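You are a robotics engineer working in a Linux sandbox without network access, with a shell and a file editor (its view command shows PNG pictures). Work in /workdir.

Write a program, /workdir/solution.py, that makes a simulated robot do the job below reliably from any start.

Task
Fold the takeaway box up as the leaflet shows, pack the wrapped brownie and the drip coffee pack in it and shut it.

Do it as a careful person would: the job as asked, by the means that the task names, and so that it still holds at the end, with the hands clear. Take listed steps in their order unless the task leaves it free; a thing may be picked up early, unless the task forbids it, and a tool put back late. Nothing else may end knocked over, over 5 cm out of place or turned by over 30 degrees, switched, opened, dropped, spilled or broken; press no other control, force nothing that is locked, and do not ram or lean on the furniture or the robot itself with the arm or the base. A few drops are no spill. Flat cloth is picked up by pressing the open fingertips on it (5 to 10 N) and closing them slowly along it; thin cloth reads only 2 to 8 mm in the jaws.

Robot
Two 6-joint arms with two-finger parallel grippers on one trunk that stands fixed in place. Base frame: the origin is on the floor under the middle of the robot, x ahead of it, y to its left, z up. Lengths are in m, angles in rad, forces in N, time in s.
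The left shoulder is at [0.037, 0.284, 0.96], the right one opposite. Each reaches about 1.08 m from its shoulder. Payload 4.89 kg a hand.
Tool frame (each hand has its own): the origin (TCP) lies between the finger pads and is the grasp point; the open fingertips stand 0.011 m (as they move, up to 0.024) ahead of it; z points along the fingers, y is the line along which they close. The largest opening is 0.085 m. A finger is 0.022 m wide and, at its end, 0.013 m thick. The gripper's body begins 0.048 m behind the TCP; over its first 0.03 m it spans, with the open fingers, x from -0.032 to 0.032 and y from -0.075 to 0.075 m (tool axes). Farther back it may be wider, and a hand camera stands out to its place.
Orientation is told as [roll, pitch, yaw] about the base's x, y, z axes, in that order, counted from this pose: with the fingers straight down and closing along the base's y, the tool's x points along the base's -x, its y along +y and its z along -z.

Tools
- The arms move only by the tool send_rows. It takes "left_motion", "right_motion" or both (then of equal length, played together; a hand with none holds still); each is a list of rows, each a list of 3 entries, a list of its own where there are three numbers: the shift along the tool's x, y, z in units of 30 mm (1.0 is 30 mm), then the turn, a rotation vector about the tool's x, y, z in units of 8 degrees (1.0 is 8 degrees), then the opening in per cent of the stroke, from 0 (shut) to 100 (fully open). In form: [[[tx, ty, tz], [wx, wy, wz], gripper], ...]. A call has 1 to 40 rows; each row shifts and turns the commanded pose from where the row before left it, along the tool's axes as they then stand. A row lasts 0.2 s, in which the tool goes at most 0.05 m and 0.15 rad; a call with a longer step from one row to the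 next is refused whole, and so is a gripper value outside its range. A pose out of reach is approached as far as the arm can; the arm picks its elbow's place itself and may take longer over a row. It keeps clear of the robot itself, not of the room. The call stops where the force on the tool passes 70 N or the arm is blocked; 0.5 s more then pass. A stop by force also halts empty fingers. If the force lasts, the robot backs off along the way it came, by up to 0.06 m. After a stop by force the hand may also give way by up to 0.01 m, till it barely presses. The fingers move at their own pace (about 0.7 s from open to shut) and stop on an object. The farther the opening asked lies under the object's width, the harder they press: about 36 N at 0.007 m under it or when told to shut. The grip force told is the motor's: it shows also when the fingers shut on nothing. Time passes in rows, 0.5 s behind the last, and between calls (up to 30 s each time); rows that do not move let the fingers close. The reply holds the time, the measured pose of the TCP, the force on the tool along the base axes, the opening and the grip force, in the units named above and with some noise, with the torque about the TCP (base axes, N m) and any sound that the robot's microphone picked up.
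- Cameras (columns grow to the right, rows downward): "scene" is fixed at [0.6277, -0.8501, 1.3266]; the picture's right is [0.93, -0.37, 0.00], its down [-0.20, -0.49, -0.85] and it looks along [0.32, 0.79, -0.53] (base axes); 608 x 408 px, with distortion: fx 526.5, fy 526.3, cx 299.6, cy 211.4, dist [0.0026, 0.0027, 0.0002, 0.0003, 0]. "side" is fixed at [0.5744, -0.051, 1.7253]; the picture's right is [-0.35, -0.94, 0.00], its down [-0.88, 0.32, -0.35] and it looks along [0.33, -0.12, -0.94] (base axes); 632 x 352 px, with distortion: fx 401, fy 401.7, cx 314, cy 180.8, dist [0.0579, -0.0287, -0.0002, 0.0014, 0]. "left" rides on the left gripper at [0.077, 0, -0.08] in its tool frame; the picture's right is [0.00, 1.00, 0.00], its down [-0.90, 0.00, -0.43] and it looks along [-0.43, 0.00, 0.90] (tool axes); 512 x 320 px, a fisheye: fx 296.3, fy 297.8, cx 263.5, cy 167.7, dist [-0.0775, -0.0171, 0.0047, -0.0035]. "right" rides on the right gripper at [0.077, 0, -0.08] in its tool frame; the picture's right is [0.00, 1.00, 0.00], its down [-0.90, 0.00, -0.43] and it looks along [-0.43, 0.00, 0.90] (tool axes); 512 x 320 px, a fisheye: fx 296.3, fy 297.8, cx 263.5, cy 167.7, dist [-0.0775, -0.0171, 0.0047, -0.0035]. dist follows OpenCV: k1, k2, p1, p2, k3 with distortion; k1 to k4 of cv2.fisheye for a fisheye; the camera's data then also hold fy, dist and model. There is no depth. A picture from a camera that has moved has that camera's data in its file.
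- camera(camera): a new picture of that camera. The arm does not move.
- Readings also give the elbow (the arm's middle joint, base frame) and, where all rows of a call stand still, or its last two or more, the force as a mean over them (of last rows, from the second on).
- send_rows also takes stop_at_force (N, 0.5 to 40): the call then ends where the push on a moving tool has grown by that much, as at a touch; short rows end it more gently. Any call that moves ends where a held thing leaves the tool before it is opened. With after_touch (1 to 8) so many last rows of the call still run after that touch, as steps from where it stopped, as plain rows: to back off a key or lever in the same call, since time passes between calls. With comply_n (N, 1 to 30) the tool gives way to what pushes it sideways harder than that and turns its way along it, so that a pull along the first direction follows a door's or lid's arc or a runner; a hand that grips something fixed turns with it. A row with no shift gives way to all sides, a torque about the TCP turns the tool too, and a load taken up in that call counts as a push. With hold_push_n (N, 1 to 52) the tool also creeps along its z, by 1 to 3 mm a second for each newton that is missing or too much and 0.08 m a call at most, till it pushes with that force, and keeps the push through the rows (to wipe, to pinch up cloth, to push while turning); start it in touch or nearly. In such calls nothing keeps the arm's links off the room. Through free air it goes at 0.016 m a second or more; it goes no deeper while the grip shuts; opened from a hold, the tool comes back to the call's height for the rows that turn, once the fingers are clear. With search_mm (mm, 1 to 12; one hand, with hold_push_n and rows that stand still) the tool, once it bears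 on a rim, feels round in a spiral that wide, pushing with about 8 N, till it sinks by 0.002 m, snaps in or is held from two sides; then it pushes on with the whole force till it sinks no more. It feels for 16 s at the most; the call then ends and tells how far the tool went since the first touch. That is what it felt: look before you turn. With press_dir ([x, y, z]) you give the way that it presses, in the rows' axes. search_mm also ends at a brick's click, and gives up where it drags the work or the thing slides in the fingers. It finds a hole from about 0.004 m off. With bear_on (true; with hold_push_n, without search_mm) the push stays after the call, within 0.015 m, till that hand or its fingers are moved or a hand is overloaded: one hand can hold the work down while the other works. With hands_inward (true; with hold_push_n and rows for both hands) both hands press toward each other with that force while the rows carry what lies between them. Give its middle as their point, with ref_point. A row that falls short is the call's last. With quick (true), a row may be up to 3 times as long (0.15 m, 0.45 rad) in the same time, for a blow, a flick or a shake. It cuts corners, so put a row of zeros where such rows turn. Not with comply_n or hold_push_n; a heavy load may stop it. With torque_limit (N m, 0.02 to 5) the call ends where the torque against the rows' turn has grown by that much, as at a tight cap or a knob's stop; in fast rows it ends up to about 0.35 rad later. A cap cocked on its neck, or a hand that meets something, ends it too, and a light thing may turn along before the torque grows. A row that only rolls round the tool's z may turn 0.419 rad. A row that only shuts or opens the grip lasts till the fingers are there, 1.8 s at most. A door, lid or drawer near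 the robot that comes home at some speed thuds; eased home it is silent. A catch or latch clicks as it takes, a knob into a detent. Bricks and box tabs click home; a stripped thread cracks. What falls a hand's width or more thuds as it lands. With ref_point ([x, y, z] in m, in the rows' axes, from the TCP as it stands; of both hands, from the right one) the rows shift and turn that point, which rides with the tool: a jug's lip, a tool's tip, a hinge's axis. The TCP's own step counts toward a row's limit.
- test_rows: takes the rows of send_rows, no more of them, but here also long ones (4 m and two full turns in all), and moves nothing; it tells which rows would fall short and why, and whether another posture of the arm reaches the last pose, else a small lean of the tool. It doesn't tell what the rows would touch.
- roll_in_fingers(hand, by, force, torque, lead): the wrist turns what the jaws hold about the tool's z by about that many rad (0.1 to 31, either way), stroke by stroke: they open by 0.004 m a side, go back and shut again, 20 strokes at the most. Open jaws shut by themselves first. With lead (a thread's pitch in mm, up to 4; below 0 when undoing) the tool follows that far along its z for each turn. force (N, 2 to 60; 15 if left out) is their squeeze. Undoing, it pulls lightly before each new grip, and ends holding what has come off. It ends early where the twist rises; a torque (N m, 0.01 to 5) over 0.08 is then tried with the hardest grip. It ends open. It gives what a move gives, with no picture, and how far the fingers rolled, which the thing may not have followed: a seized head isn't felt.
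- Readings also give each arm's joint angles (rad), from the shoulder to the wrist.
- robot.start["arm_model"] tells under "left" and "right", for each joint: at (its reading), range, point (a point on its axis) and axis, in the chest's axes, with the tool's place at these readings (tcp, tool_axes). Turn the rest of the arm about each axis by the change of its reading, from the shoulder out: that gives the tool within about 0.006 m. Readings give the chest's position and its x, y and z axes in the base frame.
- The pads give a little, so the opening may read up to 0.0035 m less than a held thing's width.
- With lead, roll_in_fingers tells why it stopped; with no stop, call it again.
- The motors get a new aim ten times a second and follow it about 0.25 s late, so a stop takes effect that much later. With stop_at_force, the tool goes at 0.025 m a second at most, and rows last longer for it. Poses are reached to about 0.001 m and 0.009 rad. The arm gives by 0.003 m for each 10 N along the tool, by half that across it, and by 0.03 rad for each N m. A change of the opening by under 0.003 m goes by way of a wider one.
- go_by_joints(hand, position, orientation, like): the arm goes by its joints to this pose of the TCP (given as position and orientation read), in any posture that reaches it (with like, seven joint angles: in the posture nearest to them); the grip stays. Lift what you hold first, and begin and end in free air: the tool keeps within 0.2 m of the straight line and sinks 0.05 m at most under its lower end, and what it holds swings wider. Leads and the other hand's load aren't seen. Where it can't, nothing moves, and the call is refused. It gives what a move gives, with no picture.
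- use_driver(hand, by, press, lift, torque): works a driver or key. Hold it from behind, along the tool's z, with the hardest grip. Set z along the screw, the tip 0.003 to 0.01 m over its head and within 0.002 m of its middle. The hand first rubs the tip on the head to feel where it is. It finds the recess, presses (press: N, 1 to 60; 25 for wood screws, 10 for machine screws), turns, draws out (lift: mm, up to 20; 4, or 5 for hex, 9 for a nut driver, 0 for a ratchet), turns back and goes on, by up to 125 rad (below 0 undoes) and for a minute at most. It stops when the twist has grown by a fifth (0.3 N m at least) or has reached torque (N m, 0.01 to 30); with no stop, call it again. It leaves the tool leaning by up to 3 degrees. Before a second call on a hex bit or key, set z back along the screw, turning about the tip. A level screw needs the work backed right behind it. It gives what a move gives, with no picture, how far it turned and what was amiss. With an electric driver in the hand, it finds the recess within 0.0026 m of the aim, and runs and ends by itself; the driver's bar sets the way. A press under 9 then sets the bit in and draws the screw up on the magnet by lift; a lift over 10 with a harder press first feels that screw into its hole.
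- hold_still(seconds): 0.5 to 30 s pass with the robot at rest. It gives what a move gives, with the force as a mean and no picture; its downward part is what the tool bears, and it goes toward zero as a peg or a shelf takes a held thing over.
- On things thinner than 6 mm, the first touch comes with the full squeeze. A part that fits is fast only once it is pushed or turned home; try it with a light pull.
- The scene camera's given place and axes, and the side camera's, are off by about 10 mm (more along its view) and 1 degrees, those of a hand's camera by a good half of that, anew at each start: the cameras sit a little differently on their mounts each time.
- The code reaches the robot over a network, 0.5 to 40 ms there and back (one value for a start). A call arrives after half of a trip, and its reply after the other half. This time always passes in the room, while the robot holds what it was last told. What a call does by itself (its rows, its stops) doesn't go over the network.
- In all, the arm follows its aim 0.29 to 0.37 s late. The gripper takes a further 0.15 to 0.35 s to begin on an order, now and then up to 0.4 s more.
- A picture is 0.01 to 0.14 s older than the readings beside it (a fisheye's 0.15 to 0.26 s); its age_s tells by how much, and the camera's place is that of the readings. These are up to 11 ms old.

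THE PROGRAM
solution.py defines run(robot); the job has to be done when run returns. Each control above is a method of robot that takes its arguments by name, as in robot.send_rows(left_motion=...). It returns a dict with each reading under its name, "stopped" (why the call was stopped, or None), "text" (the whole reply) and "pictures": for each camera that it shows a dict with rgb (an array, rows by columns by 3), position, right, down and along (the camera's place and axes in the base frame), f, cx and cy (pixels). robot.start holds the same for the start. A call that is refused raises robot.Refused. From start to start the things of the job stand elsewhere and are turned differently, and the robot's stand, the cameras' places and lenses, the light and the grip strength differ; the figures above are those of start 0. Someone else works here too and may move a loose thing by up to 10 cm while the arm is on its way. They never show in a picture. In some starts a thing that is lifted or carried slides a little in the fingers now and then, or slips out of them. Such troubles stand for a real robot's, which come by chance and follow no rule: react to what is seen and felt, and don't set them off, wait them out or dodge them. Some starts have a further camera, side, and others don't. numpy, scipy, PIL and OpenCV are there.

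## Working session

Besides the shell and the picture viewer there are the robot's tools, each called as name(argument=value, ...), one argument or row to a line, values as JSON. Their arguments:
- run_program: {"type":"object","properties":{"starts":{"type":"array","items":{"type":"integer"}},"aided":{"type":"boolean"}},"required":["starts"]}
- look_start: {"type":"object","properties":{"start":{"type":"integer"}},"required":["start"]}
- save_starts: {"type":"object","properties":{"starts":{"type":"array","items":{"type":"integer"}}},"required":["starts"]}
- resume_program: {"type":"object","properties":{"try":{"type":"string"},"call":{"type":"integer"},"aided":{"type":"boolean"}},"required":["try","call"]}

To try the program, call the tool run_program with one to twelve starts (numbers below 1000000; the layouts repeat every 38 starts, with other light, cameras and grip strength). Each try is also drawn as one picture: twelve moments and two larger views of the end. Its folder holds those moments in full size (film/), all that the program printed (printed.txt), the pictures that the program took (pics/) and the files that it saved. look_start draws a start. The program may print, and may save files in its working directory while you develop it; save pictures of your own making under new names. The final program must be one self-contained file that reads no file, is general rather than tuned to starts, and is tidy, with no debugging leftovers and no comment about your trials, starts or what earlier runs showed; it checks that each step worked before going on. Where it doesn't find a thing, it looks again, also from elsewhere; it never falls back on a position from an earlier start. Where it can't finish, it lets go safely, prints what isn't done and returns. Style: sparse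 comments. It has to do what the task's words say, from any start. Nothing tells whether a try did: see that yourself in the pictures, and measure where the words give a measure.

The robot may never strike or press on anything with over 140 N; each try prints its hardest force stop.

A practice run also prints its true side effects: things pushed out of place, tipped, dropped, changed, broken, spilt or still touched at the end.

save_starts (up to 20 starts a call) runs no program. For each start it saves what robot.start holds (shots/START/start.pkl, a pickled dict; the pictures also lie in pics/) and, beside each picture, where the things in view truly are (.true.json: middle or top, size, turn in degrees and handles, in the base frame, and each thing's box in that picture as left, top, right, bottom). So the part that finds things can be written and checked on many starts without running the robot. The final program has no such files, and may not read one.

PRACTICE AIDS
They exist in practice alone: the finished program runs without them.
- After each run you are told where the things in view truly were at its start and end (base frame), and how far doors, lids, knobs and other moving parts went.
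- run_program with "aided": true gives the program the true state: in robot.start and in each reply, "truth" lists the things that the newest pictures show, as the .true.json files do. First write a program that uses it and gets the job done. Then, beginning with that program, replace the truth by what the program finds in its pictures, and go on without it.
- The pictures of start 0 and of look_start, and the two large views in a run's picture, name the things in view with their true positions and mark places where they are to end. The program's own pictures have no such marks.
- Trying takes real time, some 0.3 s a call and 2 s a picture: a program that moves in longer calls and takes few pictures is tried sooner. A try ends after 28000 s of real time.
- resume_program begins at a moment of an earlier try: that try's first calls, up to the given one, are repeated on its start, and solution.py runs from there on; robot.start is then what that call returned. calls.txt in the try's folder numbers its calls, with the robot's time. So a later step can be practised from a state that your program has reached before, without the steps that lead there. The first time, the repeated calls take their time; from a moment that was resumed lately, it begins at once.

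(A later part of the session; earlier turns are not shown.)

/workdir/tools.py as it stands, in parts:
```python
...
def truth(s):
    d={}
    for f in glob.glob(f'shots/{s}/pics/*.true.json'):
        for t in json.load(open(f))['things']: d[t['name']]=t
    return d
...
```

```bash
cd /workdir; cat dev/wrap.py; echo ------; cat dev/dry.py; echo -----; cat dev/dry2.py; echo ----; cat dev/S.py dev/mock.py
```

```text
# ---- development wrapper ----
import pickle, time, traceback
NAMES = {'front wall': 'front', 'back wall': 'back', 'lid': 'lid', 'tuck flap': 'flap'}
for _s, _n in HAND.items():
    NAMES.update({f'{_n} front ear': ('ear', -1, _s), f'{_n} back ear': ('ear', 1, _s), f'{_n} outer wall': ('outer', _s), f'{_n} wall top': ('top', _s), f'{_n} inner wall': ('inner', _s), f'{_n} lid wing': ('wing', _s)})


def short(k):
    return k if isinstance(k, str) else (k[0][0] + ('F' if k[1] < 0 else 'B') * (len(k) == 3) + 'RL'[k[-1] > 0])


class Spy:
    def __init__(self, robot, calls):
        self.r, self.start, self.calls, self.truth, self.fresh, self.last, self.log = robot, robot.start, calls, {}, {}, robot.start, open('log.txt', 'w')
        self.job, self.shots = None, []
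        self.note(robot.start)

    def note(self, rep):
        self.fresh = {}
        for t in rep.get('truth') or []:
            n = t['name'].replace('takeaway box ', '')
            self.fresh[NAMES.get(n, n)] = t
        self.truth.update(self.fresh)

    def __getattr__(self, name):
        if name == 'Refused':
            return self.r.Refused

        def call(**kw):
            rep = getattr(self.r, name)(**kw)
            self.calls += 1
            self.note(rep)
            if name == 'camera':
                self.shots.append((self.calls, kw['camera'], rep['pictures'][kw['camera']], {s: tuple(self.job.arms.measured(s)) for s in HAND}))
                return rep
            self.last = rep
            a = self.job.arms; keep = a.last; a.last = rep
            ex = [l for l in rep['text'].split('\n') if 'heard' in l or 'short by' in l]
            import sys
            f = sys._getframe(1); where = []
            while f:
                if f.f_code.co_name not in ('move', 'go', 'arrive', 'call', 'run', '<module>', '<lambda>') and f.f_globals is globals(): where.append(f'{f.f_code.co_name}:{f.f_lineno}')
                f = f.f_back
            self.log.write(f"{self.calls} t={rep['clock']:.0f} {'<'.join(where[:3])} " + ' '.join(
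                f"{HAND[s][0]}{'*' * (HAND[s] + '_motion' in kw)} p={np.round(a.pose(s).p).astype(int).tolist()} h={a.pose(s).height():.1f} g={a.gap(s):.1f}/{rep[HAND[s] + '_grasp_force']:.0f} F={np.round(a.force(s)).astype(int).tolist()}".replace(', ', ',') for s in HAND)
                + ' ' + ','.join(f"{short(k)}={t['now']:.0f}" for k, t in self.fresh.items() if abs(t.get('now', 0)) > 1) + f" {rep['stopped'] or ''} {' '.join(ex)[:150]}\n")
            self.log.flush()
            a.last = keep
            return rep
        return call


def box_error(spy, box):
    t = spy.truth.get('takeaway box')
    if not t:
        return None
    d = turn(Z, box['yaw']).T @ (placing(box)[1] - 1000 * vec(*t['centre']) + 1.5 * Z)
    return vec(d[0], d[1], box['z'] + spy.job.level - 748, wrap(box['yaw'] - t['yaw'] - 90))


def report(job, tag):
    spy, box = job.robot, job.box
    e = box_error(spy, box)
    its = ' '.join(f"{n[:3]}{np.round([i['x'] - 1e3 * t['centre'][0], i['y'] - 1e3 * t['centre'][1], wrap(i['yaw'] - t['yaw'], 180)]).astype(int).tolist()}" for n, i in job.items.items() for k, t in spy.fresh.items() if isinstance(k, str) and n in k)
    print(f"#{spy.calls} t={spy.last['clock']:.0f} {tag} at {box['x']:.0f},{box['y']:.0f},{box['yaw']:.0f} err", None if e is None else np.round(e, 1).tolist(), its,
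          ' '.join(f"{short(k)}={box[k]:.0f}/{'%.0f' % spy.fresh[k]['now'] if k in spy.fresh else '?'}" for k in CREASES if box[k] or k in spy.fresh and abs(spy.fresh[k]['now']) > 4).replace(', ', ','))


class DevJob(Job):
    def fit_box(self, pictures, box, doubtful):
        r = super().fit_box(pictures, box, doubtful)
        spy = self.robot
        shots = [(n, c, {k: v for k, v in d.items() if k != 'rgb'}, h) for n, c, d, h in spy.shots[-len(pictures):]]
        pickle.dump(dict(shots=shots, mounts=self.mounts, guess=box, doubtful=doubtful, fit=r, truth=spy.truth, fresh=list(spy.fresh), table=self.table, items=self.items), open(f'look_{spy.calls:04d}.pkl', 'wb'))
        self.share = max(self.share, r[0]) if getattr(self, 'share_at', None) == spy.calls else r[0]
        self.share_at = spy.calls
        return r

    def look(self, s, *a, **k):
        r = super().look(s, *a, **k)
        report(self, f'look {self.share:.2f}')
        return r

    def withdraw(self):
        import sys
        err = sys.exc_info()[1]
        print('   withdraw at call', self.robot.calls, [f'{f.name}:{f.lineno}' for f in traceback.extract_tb(err.__traceback__)][2:] if err else '')
        self.robot.camera(camera='scene')
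        self.fails = getattr(self, 'fails', 0) + 1
        if self.fails > 5:
            raise RuntimeError('too many')
        super().withdraw()

    def survey(self):
        try:
            super().survey()
        finally:
            pickle.dump(dict(shots=[(n, c, {k: v for k, v in d.items() if k != 'rgb'}, h) for n, c, d, h in self.robot.shots], truth=self.robot.truth), open('survey.pkl', 'wb'))
        report(self, 'survey')
        print('table', {k: round(float(v)) for k, v in self.table.items()}, 'mounts', np.round(list(self.mounts.values()), 1).tolist(), list(self.items))


def plain(x):
    if isinstance(x, Pose):
        return ('Pose', x.p.tolist(), x.R.tolist(), float(x.gap))
    if isinstance(x, tuple):
        return tuple(map(plain, x))
    if isinstance(x, dict):
        return {k: plain(v) for k, v in x.items()}
    return round(float(x), 3) if isinstance(x, (float, np.floating, np.integer)) else x


def run(robot):
    spy = Spy(robot, RESUME['calls'] if RESUME else 0)
    job = spy.job = DevJob(spy)
    t0 = time.time()
    if RESUME:
        job.__dict__.update(RESUME['job'])
        job.settle(job.box)
        if job.held and job.held[2]:
            job.held = (*job.held[:2], Pose(vec(*job.held[2][1]), vec(*job.held[2][2]), job.held[2][3]))
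        job.arms.bearing = RESUME['bearing']
        for s in HAND:
            job.arms.aims[s] = job.arms.aims[s].opened(RESUME['gaps'][s])
    if 'experiment' in globals():
        return experiment(job, spy)
    try:
        for i in range(RESUME['step'] if RESUME else 0, min(LAST + 1, len(STEPS))):
            what = STEPS[i].words
            state = dict(calls=spy.calls, step=i, job={k: plain(v) for k, v in job.__dict__.items() if k not in ('robot', 'arms', 'share', 'share_at')}, bearing=job.arms.bearing, gaps={s: float(job.arms.aims[s].gap) for s in HAND})
            open(f'state_{i:02d}.txt', 'w').write(repr(state))
            print(f'== {i} {what} (call {spy.calls})')
            if not attempt(job, i):
                raise Failed('gave up')
        state = dict(calls=spy.calls, step=i + 1, job={k: plain(v) for k, v in job.__dict__.items() if k not in ('robot', 'arms', 'share', 'share_at')}, bearing=job.arms.bearing, gaps={s: float(job.arms.aims[s].gap) for s in HAND})
        open(f'state_{i + 1:02d}.txt', 'w').write(repr(state))
    except Exception as err:
        print('FAILED at call', spy.calls, repr(err)[:300], [f'{f.name}:{f.lineno}' for f in traceback.extract_tb(err.__traceback__)][1:])
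        spy.camera(camera='scene')
    print('real', round(time.time() - t0), 'sim', spy.last['clock'])
------
"""Kinematic dry run with the real steps: logs both hands' poses (box frame) per row."""
import sys,inspect; sys.path[:0]=['/workdir','/workdir/dev']
import S
from S import *
class Mock:
    def __init__(m):
        m.P={s:Pose(vec(-110,260*s,150),lean(),85) for s in HAND}; m.log=[]; m.tag=''; m.start=m.rep(); m.t=0; m.floor=2.8
    def rep(m,stop=None):
        r=dict(stopped=stop,text='click')
        for s,h in HAND.items():
            p=m.P[s]; r.update({h+'_position':p.p/1e3,h+'_orientation':Rotation.from_matrix(p.R@UPRIGHT.T).as_euler('xyz'),h+'_opening':p.gap/1e3,h+'_wrist_force':[0,0,0],h+'_grasp_force':3*(p.gap<25)})
        return r
    def hold_still(m,seconds): m.t+=seconds; return m.rep()
    def send_rows(m,left_motion=None,right_motion=None,**kw):
        rows={s:r for s,r in ((1,left_motion),(-1,right_motion)) if r}; m.t+=.6
        f=sys._getframe(1)
        while f.f_code.co_name in ('move','go','arrive','touch','grip','lift','push','bear','roll'): f=f.f_back
        for i in range(len(next(iter(rows.values())))):
            m.t+=.2
            for s,r in rows.items():
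                p=m.P[s]; m.P[s]=Pose(p.p+p.R@np.array(r[i][0])*30,p.R@Rotation.from_rotvec(np.array(r[i][1])*np.radians(8)).as_matrix(),r[i][2]*.85)
            m.log.append((m.tag,dict(m.P),tuple(rows),f'{f.f_code.co_name}:{f.f_lineno}'))
        return m.rep()
class DJ(Job):
    def __init__(j,m):
        super().__init__(m); j.settle(dict.fromkeys(CREASES,0)|dict(x=0,y=0,z=0,yaw=0))
    def strain(j,s,p): return 0
    def vantage(j,s,eye,target,spin=0): return camera_pose(eye,target,spin,85)
    def look(j,s,exp=None,*a): j.box|=exp or {}; j.arms.go(s,j.view(s),wait=2); return j.box
    def pinch(j,s,*a): j.arms.grip(s,0)
    def station(j,*a): pass
def touch(self,s,z,force=3): self.go(s,self.aim(s).at_height(z+6.8),step=3); return True
Arms.touch=touch
def lift_edge(arms,s,edge,inward,force,angles):
    start=edge(0,-9).shift(z=6); arms.go(s,start.shift(z=110),start.shift(z=30),start,*[edge(a,3) for a in (0,8,20,*angles)],step=15)
S.lift_edge=lift_edge
def dry():
    m=Mock(); j=DJ(m)
    for s in HAND: j.look(s)
    m.log.clear()
    for what,step,*args in STEPS[2:]:
        m.tag=what
        if not what.startswith('pack'): step(j,*args)
    return m
def skeleton(s,points,tool):
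    base=SHOULDER*(1,s,1); wrist=points-242*tool-base
    bearing=np.arctan2(wrist[...,1],wrist[...,0])+s*np.arcsin(133/np.maximum(np.hypot(wrist[...,0],wrist[...,1]),133))
    side=np.stack([-np.sin(bearing),np.cos(bearing),0*bearing],-1); link=unit(np.cross(tool,side)); inw=-s*side
    end=wrist-99.7*link-133*inw; span=np.linalg.norm(end,axis=-1,keepdims=True); along=(span**2+425**2-392**2)/(2*span)
    elbow=unit(end)*along+np.cross(unit(end),side)*np.sqrt(np.maximum(425**2-along**2,0))
    segs={'upper':(138*inw,elbow+138*inw,45),'elbow':(elbow-10*inw,elbow+160*inw,60),'fore':(elbow+7*inw,end+7*inw,40),'w1':(end-15*inw,end+133*inw,42),'w2':(end+133*inw-15*link,wrist,42),'hand':(wrist-15*tool,wrist+160*tool,42)}
    return {k:(np.linspace(a,b,9)+base,r) for k,(a,b,r) in segs.items()}
def clearance(L,R):
    return {(a,b):np.linalg.norm(A[:,None]-B[None],axis=-1).min((0,1))-ra-rb for a,(A,ra) in L.items() for b,(B,rb) in R.items() if (a,b)!=('hand','hand')}
def at(box,pose):
    Q,O=placing(box); return O+Q@pose.p,Q@pose.R[:,2]
if __name__=='__main__':
    m=dry(); print(len(m.log),m.t)
    box=dict(x=576,y=-207,z=748,yaw=31)
    for t,P,_,w in m.log:
        if t=='raise the back wall' and w.startswith('raise_back') :
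            c=clearance(*[skeleton(s,*at(box,P[s])) for s in HAND]); k=min(c,key=c.get); print(w,np.round(P[-1].p),k,round(c[k]))
            if P[-1].gap==0: break
-----
"""Kinematic dry run in the world frame with real stationing."""
import sys,time; sys.path[:0]=['/workdir','/workdir/dev']
import dry
from dry import *
import tools
def table(n):
    b=tools.truth(n)['takeaway box']; yaw=45 if n in (1,4) else 0; O=np.array(b['centre'])*1e3-(219 if n==8 else 138)*heading(yaw)
    return dict(x=O[0],y=O[1],z=748,yaw=yaw),dict(x=b['centre'][0]*1e3,y=b['centre'][1]*1e3,z=748,yaw=wrap(b['yaw']+90))
class WJ(DJ):
    strain,vantage,station=Job.strain,Job.vantage,Job.station
    def slide(j,s,goal,f):
        super().slide(s,goal,f); ax,o=placing(j.table); j.notes.append(f"{j.robot.tag[:14]}:{np.round((placing(j.box)[1]-o)@ax).astype(int)[:2].tolist()},{j.box['yaw']-j.table['yaw']:.0f}")
def world(n,pack_too=False):
    m=Mock(); j=WJ(m); j.table,b=table(n); j.settle(j.box|b); j.notes=[]
    for s in HAND: m.P[s]=j.arms.aims[s]=(lambda P:Pose(turn(Z,j.table['yaw'])@P.p+j.arms.origin+68*heading(b['yaw']),turn(Z,j.table['yaw'])@P.R,85))(camera_pose(vec(-170,210*s,250),(-40,20*s,0)))
    j.arms.last=m.rep()
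    for i,st in enumerate(STEPS):
        m.tag=st.words
        if i and not st.words.startswith('pack'): do_step(j,i,False)
    return m,j
if __name__=='__main__':
  for n in map(int,sys.argv[1:]):
    t=time.time(); m,j=world(n); L=m.log
    print('start',n,f'{time.time()-t:.0f}s',' '.join(j.notes))
    W={s:(vec(*[x[1][s].p for x in L]),vec(*[x[1][s].R[:,2] for x in L])) for s in HAND}
    st=np.max([S.strain(s,*W[s],j.table) for s in HAND],0); c=clearance(*[skeleton(s,*W[s]) for s in HAND]); cl=np.min(list(c.values()),0); seen={}
    for i,x in enumerate(L):
        if st[i]>1.2 or cl[i]<30:
            o=seen.setdefault((x[0],x[3],x[2]),[0,999,None]); o[0]=max(o[0],st[i])
            if cl[i]<o[1]: o[1:]=cl[i],min(c,key=lambda k:c[k][i])
    for k,o in seen.items(): print('    ',*k,f'strain {o[0]:.1f} clear {o[1]:.0f}',o[2])
----
import sys,types,glob,os
S=sys.modules[__name__]
for _f in sorted(glob.glob('/workdir/src/*.py')): exec(compile(open(_f).read(),_f,'exec'),S.__dict__)
"""Kinematic dry run: logs both hands' poses (box frame) per row."""
import sys, pickle, types
import numpy as np
sys.path[:0]=['/workdir','/workdir/dev']
S=types.ModuleType('S'); sys.modules['S']=S
for f in ('a_base','b_vision','c_arms','d_poses','f_steps'): exec(open(f'/workdir/src/{f}.py').read(),S.__dict__)
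from S import *
class Mock:
    def __init__(m,O):
        m.P={s:Pose(O+aside(s).p,lean(),85) for s in HAND}; m.log=[]; m.tag=''; m.start=m.rep(); m.O=O; m.t=0
    def rep(m,stop=None):
        r=dict(stopped=stop,text='click')
        for s,h in HAND.items():
            p=m.P[s]; r.update({h+'_position':p.p/1e3,h+'_orientation':Rotation.from_matrix(p.R@UPRIGHT.T).as_euler('xyz'),h+'_opening':p.gap/1e3,h+'_wrist_force':[0,0,0]})
        return r
    def hold_still(m,seconds): m.t+=seconds; return m.rep()
    def send_rows(m,left_motion=None,right_motion=None,**kw):
        rows={s:r for s,r in ((1,left_motion),(-1,right_motion)) if r}; m.t+=.6
        for i in range(len(next(iter(rows.values())))):
            m.t+=.2
            for s,r in rows.items():
                p=m.P[s]; m.P[s]=Pose(p.p+p.R@np.array(r[i][0])*30,p.R@Rotation.from_rotvec(np.array(r[i][1])*np.radians(8)).as_matrix(),r[i][2]*.85)
                if 'stop_at_force' in kw and m.P[s].height()<m.O[2]:
                    m.P[s]=m.P[s].at_height(m.O[2]); return m.rep('touch')
            m.log.append((m.tag,{s:m.P[s].shift(*-m.O) for s in HAND},tuple(rows)))
        return m.rep()
class Item(NamedTuple):
    centre: np.ndarray; yaw: float; size: tuple; tilt: float
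class Job:
    def __init__(j,m): j.m=m; j.arms=Arms(m); j.arms.origin=m.O; j.angles={}
    def hold(j,s,pose,force,*via):
        j.arms.arrive(s,*via,pose.shift(z=8),pose); j.arms.touch(s,pose.height()-(16 if pose.height()<30 else 8)); j.look(-s)
    def look(j,s,exp={}): j.angles.update(exp); j.arms.go(s,view(s),wait=2)
    def pinch(j,s,*a): j.arms.grip(s,0)
    def find(j,n,s=None): return Item(vec(150,-220,8),20,(95,48,16),28) if n=='coffee' else Item(vec(150,250,8),-20,(75,46,17),18)
STEPS=['raise_back(j)','raise_front(j)','fold_ears(j,-1)','fold_ears(j,1)','square_walls(j)','raise_side(j,1)','lock_side(j,1)','take_left_wall(j)','raise_side(j,-1)','lock_side(j,-1)','fold_flap(j)','fold_wing(j,-1)','take_right_wall(j)','fold_wing(j,1)','free_tray(j)','pack(j,"coffee")','pack(j,"brownie")','swing_lid(j)','tuck_flap(j)','square_box(j)']
def dry():
    m=Mock(vec(700,-40,748)); j=Job(m); j.arms.go(1,HOLD_FRONT.shift(z=100))
    for st in STEPS: m.tag=st; eval(st)
    return m
if __name__=='__main__':
    import model as M
    m=dry(); print(len(m.log),m.t)
    for st in STEPS:
        L=[(i,P) for i,(t,P,_) in enumerate(m.log) if t==st]
        d=[(M.hands(P[1],P[-1]),i-L[0][0]) for i,P in L[::2]]
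        print(st,len(L),min(d))
```

View /workdir/start0/pics/000_scene.png

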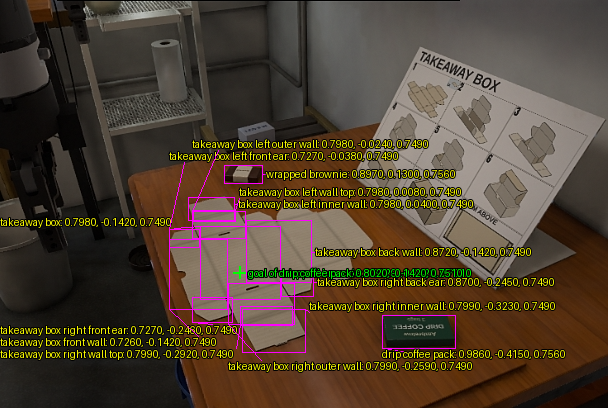

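```bash
cd /workdir; cat tools.py; cat dev/scan8.py; sed -n 150,203p dev/src_070/e_job.py; sed -n 254,300p dev/src_070/e_job.py; grep -n "def hold_blank" -A22 dev/src_070/f_steps.py; ls shots/8 shots/8/pics; ls runs | tail -20
```

```text
import json, pickle, glob, os
import numpy as np, cv2
from PIL import Image
def truth(s):
    d={}
    for f in glob.glob(f'shots/{s}/pics/*.true.json'):
        for t in json.load(open(f))['things']: d[t['name']]=t
    return d
def up(path,out,k=2,crop=None):
    im=Image.open(path)
    if crop: im=im.crop(crop)
    im.resize((int(im.width*k),int(im.height*k)),Image.LANCZOS).save(out)
def sheet(paths,out,cols=3,k=1.0):
    ims=[Image.open(p).convert('RGB') if isinstance(p,str) else Image.fromarray(p) for p in paths]
    w=max(i.width for i in ims); h=max(i.height for i in ims)
    w=int(w*k);h=int(h*k)
    S=Image.new('RGB',(w*cols,h*((len(ims)+cols-1)//cols)))
    for n,i in enumerate(ims):
        S.paste(i.resize((int(i.width*k),int(i.height*k)),Image.LANCZOS),(n%cols*w,n//cols*h))
    S.save(out)
def loadpic(path):
    c=json.load(open(path.replace('.png','.json')))
    for k in ('position','right','down','along','dist'): c[k]=np.array(c[k],float)
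    c['rgb']=np.array(Image.open(path).convert('RGB'))
    return c
def project(c,P):
    P=np.asarray(P,float); d=P-c['position']
    x,y,z=d@c['right'],d@c['down'],d@c['along']
    k=c['dist']
    if c['model']=='fisheye':
        r=np.hypot(x,y)+1e-12; t=np.arctan2(r,z); t2=t*t
        s=t*(1+t2*(k[0]+t2*(k[1]+t2*(k[2]+t2*k[3]))))/r
        s=np.where(t<1.15,s,1e3)
        a,b=x*s,y*s
    else:
        a,b=x/z,y/z; r2=a*a+b*b; s=1+r2*(k[0]+r2*(k[1]+r2*k[4]))
        a,b=a*s+2*k[2]*a*b+k[3]*(r2+2*a*a), b*s+k[2]*(r2+2*b*b)+2*k[3]*a*b
    return np.stack([c['f']*a+c['cx'],c['fy']*b+c['cy']],-1)
def ortho(c,o,ex,ey,xr,yr,res):
    xs=np.arange(xr[0],xr[1],res); ys=np.arange(yr[0],yr[1],res)
    P=np.asarray(o)+xs[None,:,None]*np.asarray(ex)+ys[:,None,None]*np.asarray(ey)
    uv=project(c,P).astype(np.float32)
    return cv2.remap(c['rgb'],uv[...,0],uv[...,1],cv2.INTER_CUBIC)
def grid(im,xr,yr,res,st=0.01):
    im=im.copy()
    o=im.copy()
    for x in np.arange(np.ceil(xr[0]/st)*st,xr[1],st):
        i=int(round((x-xr[0])/res)); cv2.line(o,(i,0),(i,im.shape[0]),(0,0,255),1)
    for y in np.arange(np.ceil(yr[0]/st)*st,yr[1],st):
        i=int(round((y-yr[0])/res)); cv2.line(o,(0,i),(im.shape[1],i),(0,0,255),1)
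    im=cv2.addWeighted(im,0.75,o,0.25,0)
    for x in np.arange(np.ceil(xr[0]/st/2)*st*2,xr[1],2*st):
        cv2.putText(im,'%d'%round(x*1000),(int((x-xr[0])/res)-10,12),0,0.4,(255,255,255),1)
    for y in np.arange(np.ceil(yr[0]/st/2)*st*2,yr[1],2*st):
        cv2.putText(im,'%d'%round(y*1000),(0,int((y-yr[0])/res)+4),0,0.4,(255,255,255),1)
    return im
import sys; sys.path[:0]=['/workdir','/workdir/dev']
import dry2
from dry2 import *
M=np.diag([1.,-1,1])
def mir(P): return Pose(M@P.p,M@P.R@M,P.gap)
m=Mock(); j=DJ(m); j.table=dict(x=0,y=0,z=0,yaw=0); j.easiest=lambda s,p,o:p[0]
for s in HAND: j.look(s)
m.log.clear()
for i,st in enumerate(STEPS):
    m.tag=st.words
    if i and not st.words.startswith('pack'): do_step(j,i,False)
G=vec(*product(range(70,160,12),range(-160,201,20),range(-50,41,6)))
def cost(T,what,mirror):
    L=[x for x in m.log if x[0]==what and not x[3].startswith(('look','park'))]
    L=[x for i,x in enumerate(L) if (i%5==0 or i+1==len(L) or L[i+1][3]!=x[3])]
    ax,O=placing(T); C=O+(G*(1,1,0))@ax.T; Q=Rotation.from_rotvec(np.outer(G[:,2]+T['yaw'],Z),degrees=True).as_matrix(); c=[]
    for _,P,mv,w in L:
        if w.startswith(('hold','let_go')) or 'hold' in w: continue
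        if mirror: P={-s:mir(p) for s,p in P.items()}; mv=[-s for s in mv]
        W={s:(s,C+Q@P[s].p,Q@P[s].R[:,2]) for s in HAND}
        c.append(np.max([S.strain(*W[s],T) for s in HAND],0)+crowding(*W.values()))
    return np.max(c,0)
marg=G[:,0]-44*cos(G[:,2])-88*np.abs(sin(G[:,2]))
res={}
for n in (1,4,0,2,8):
    T,b=table(n); ax,O=placing(T); now=np.r_[((placing(b)[1]-O)@ax)[:2],b['yaw']-T['yaw']]; k=np.linalg.norm((G-now)/(1,1,.5),axis=1).argmin()
    print('layout',n,np.round(now),T)
    for st in STEPS[2:]:
        if st.words.startswith(('pack','free')): continue
        cs=[cost(T,st.words,mi)+np.maximum(25-marg,0) for mi in (0,1)]; res[n,st.words]=cs
        print(f'  {st.words:22}',' | '.join(f'now {c[k]:6.1f} ok {(c<1).sum():4} best {c.min():.1f} {G[c.argmin()].astype(int)}' for c in cs),flush=True)
import pickle; pickle.dump((G,res),open('dev/scan8.pkl','wb'))
        """Finds a pack from above where it was last seen, else anywhere around the box."""
        arms = self.arms
        places = [arms.axes.T @ (placing(self.items[name])[1] - arms.origin)] if name in self.items else []
        for place in places + [vec(170, 240 * s, 0), vec(30, 300 * s, 0)]:
            arms.go(s, self.vantage(s, place + (-170, 0, 270), place), wait=2)
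            if self.spot(name, [self.picture(HAND[s])], arms.origin + arms.axes @ place, 300):
                return True
        return False

    def free(self, s):
        if self.arms.bearing[s]:
            self.arms.let_go(s)
            self.look(s)

    def withdraw(self):
        """Lets go with both hands, the holding one last, and takes them away from the box."""
        arms = self.arms
        arms.carrying = False
        for s in sorted(HAND, key=arms.bearing.get):
            arms.anchor(s)
            with suppress(Failed, self.robot.Refused):
                if self.box and arms.pose(s).height() < 140:
                    arms.let_go(s)
                    arms.go(s, arms.aim(s).shift(v=60 * s, z=max(150 - arms.aim(s).height(), 0)))
                if self.box:
                    self.park(s, arms.aim(-s))
            arms.bearing[s] = False

    def hold(self, s, pose, force, *via):
        """Presses the box down with one hand, at 9 mm under the pose, and checks that with the other."""
        arms = self.arms
        if arms.bearing[s]:
            if np.linalg.norm((arms.pose(s).p - pose.p)[:2]) < 5:
                return
            arms.lift(s, 40)
        self.free(-s)
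        for _ in range(4):
            far = np.linalg.norm(arms.aim(s).p - pose.p) > 130
            arms.arrive(s, *[pose.shift(z=90)] * int(far), *via, pose.shift(z=8), pose)
            touched = arms.touch(s, pose.height() - 16)
            error = arms.pose(s).height() - pose.height() + 9.2
            if touched and abs(error) < 4:
                arms.bear(s, force)
                arms.relax(s, force)
                self.look(-s)
                if np.linalg.norm((arms.pose(s).p - pose.p)[:2]) < 4:
                    self.level += error * (pose.height() < 20)
                    self.held = s, force, pose
                    return self.settle(self.box)
            arms.lift(s, 70)
            self.look(-s)
            via = [pose.shift(z=70)]
        raise Failed('the box could not be held down')

            raise Failed(what + ' was missed')


27:def hold_blank(job, s):
28-    """Turns the blank till its lid points away from the robot and holds it by its floor."""
29-    for _ in range(3):
30-        if abs(job.box['yaw'] - job.table['yaw']) < 55:
31-            return job.hold(-s, HOLD_FRONT, 40, HOLD_FRONT.shift(z=60))
32-        goal = job.best_place(STEPS[2:7])
33-        pose = tip_at((0, 0, 12), lean(spin=(goal['yaw'] - job.box['yaw']) / 2), 85)
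34-        job.hold(-s, pose, 20)
35-        job.slide(-s, goal, 20)
36-        job.free(-s)
37-    raise Failed('the blank could not be turned')
38-
39-
40-def lift_lid(job, s):
41-    arms = job.arms
42-    job.hold(LEFT, HOLD_FRONT, 40, HOLD_FRONT.shift(z=60))
43-    if job.box['back'] + job.box['lid'] > 45:
44-        return
45-    clear_way(job, s)
46-
47-    def edge(a, press):
48-        return wing_edge(s, 0, a, press)
49-
shots/8:
pics
start.pkl

shots/8/pics:
000_left.json
000_left.png
000_left.true.json
000_right.json
000_right.png
000_right.true.json
000_scene.json
000_scene.png
000_scene.true.json
000_side.json
000_side.png
000_side.true.json
061_start2
062_start2
063_start2
064_start0
064_start1
064_start16
064_start8
065_start16
065_start2
066_start2
067_start2
068_start16
069_start1
069_start16
069_start2
069_start8
070_start1
070_start12
070_start16
070_start8
```

```bash
cd /workdir; python3 - <<'E'
import sys; sys.path[:0]=['/workdir']
import tools, numpy as np
for n in range(38):
    t=tools.truth(n)
    b=t['takeaway box']
    def f(k):
        for name,v in t.items():
            if k in name: return v
    out=f"{n:2d} box {np.round(np.array(b['centre'][:2])*1e3).astype(int).tolist()} yaw {(b['yaw']+90+180)%360-180:5.0f}"
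    for k in ('coffee','brownie'):
        v=f(k)
        if v: out+=f"  {k[:3]} {np.round(np.array(v['centre'][:2])*1e3).astype(int).tolist()} {v['yaw']:.0f}"
    print(out)
print([k for k in t])
E
```

```text
 0 box [798, -142] yaw     0  cof [986, -415] 157  bro [897, 130] -33
 1 box [629, -205] yaw    45  cof [917, -178] -150  bro [475, 31] 77
 2 box [750, -40] yaw     0  cof [904, -250] -167  bro [855, 251] 109
 3 box [749, -42] yaw     0  cof [842, -310] 5  bro [930, 197] -26
 4 box [700, -134] yaw    45  cof [974, -125] 54  bro [652, 172] 13
 5 box [750, -40] yaw     0  cof [899, -322] 82  bro [889, 197] -171
 6 box [750, 60] yaw     0  cof [937, -161] 70  bro [937, 242] 83
 7 box [757, -5] yaw    20  cof [865, -306] -132  bro [834, 246] -16
 8 box [832, 4] yaw  -131  cof [869, -306] -152  bro [890, 211] -96
 9 box [743, 62] yaw     1  cof [940, -194] -95  bro [857, 238] -18
10 box [770, -66] yaw    18  cof [942, -233] 12  bro [806, 243] -91
11 box [750, -90] yaw     0  cof [948, -281] 161  bro [939, 178] -28
12 box [742, -38] yaw     1  cof [957, -276] -115  bro [787, 227] 133
13 box [793, -139] yaw    -1  cof [993, -352] -73  bro [886, 155] -86
14 box [737, 58] yaw     0  cof [889, -171] 144  bro [815, 349] 152
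15 box [750, 10] yaw     0  cof [838, -266] 121  bro [909, 290] -110
16 box [800, 10] yaw     0  cof [921, -247] 37  bro [1013, 208] -128
17 box [746, -34] yaw     1  cof [854, -259] -1  bro [842, 249] 123
18 box [744, 49] yaw     0  cof [928, -188] 155  bro [884, 277] 175
19 box [800, 10] yaw     0  cof [992, -231] 104  bro [872, 296] -9
20 box [750, 60] yaw     0  cof [864, -208] 149  bro [957, 269] -82
21 box [747, 40] yaw     6  cof [864, -237] -170  bro [967, 276] 149
22 box [750, -40] yaw     0  cof [897, -310] -106  bro [934, 233] 59
23 box [750, 10] yaw     0  cof [939, -258] -31  bro [885, 276] -91
24 box [750, -140] yaw     0  cof [933, -352] -79  bro [910, 95] -130
25 box [800, 10] yaw     0  cof [961, -259] 174  bro [879, 241] 92
26 box [740, 63] yaw    -1  cof [887, -214] -82  bro [900, 287] 39
27 box [750, -43] yaw     0  cof [911, -264] 98  bro [853, 209] -124
28 box [719, 41] yaw    -1  cof [886, -198] -60  bro [904, 273] 32
29 box [750, -140] yaw     0  cof [896, -404] 58  bro [918, 102] -161
30 box [750, -40] yaw     0  cof [966, -238] 86  bro [882, 231] 107
31 box [800, 10] yaw     0  cof [1021, -182] 1  bro [894, 208] 94
32 box [748, -33] yaw     1  cof [847, -313] -109  bro [928, 172] -9
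33 box [800, -40] yaw     0  cof [997, -259] 19  bro [942, 249] -133
34 box [743, 47] yaw     0  cof [891, -178] 166  bro [883, 265] -79
35 box [750, -140] yaw     0  cof [923, -422] 78  bro [905, 73] 100
36 box [750, 60] yaw     0  cof [848, -230] 80  bro [847, 301] -111
37 box [750, -90] yaw     0  cof [923, -287] 164  bro [866, 148] -152
['takeaway box', 'wrapped brownie', 'takeaway box inside', 'drip coffee pack', 'takeaway box left front ear', 'takeaway box right front ear', 'takeaway box left inner wall', 'takeaway box right inner wall', 'takeaway box right wall top', 'takeaway box left wall top', 'takeaway box right outer wall', 'takeaway box left outer wall', 'takeaway box front wall', 'takeaway box right back ear', 'takeaway box left back ear']
```

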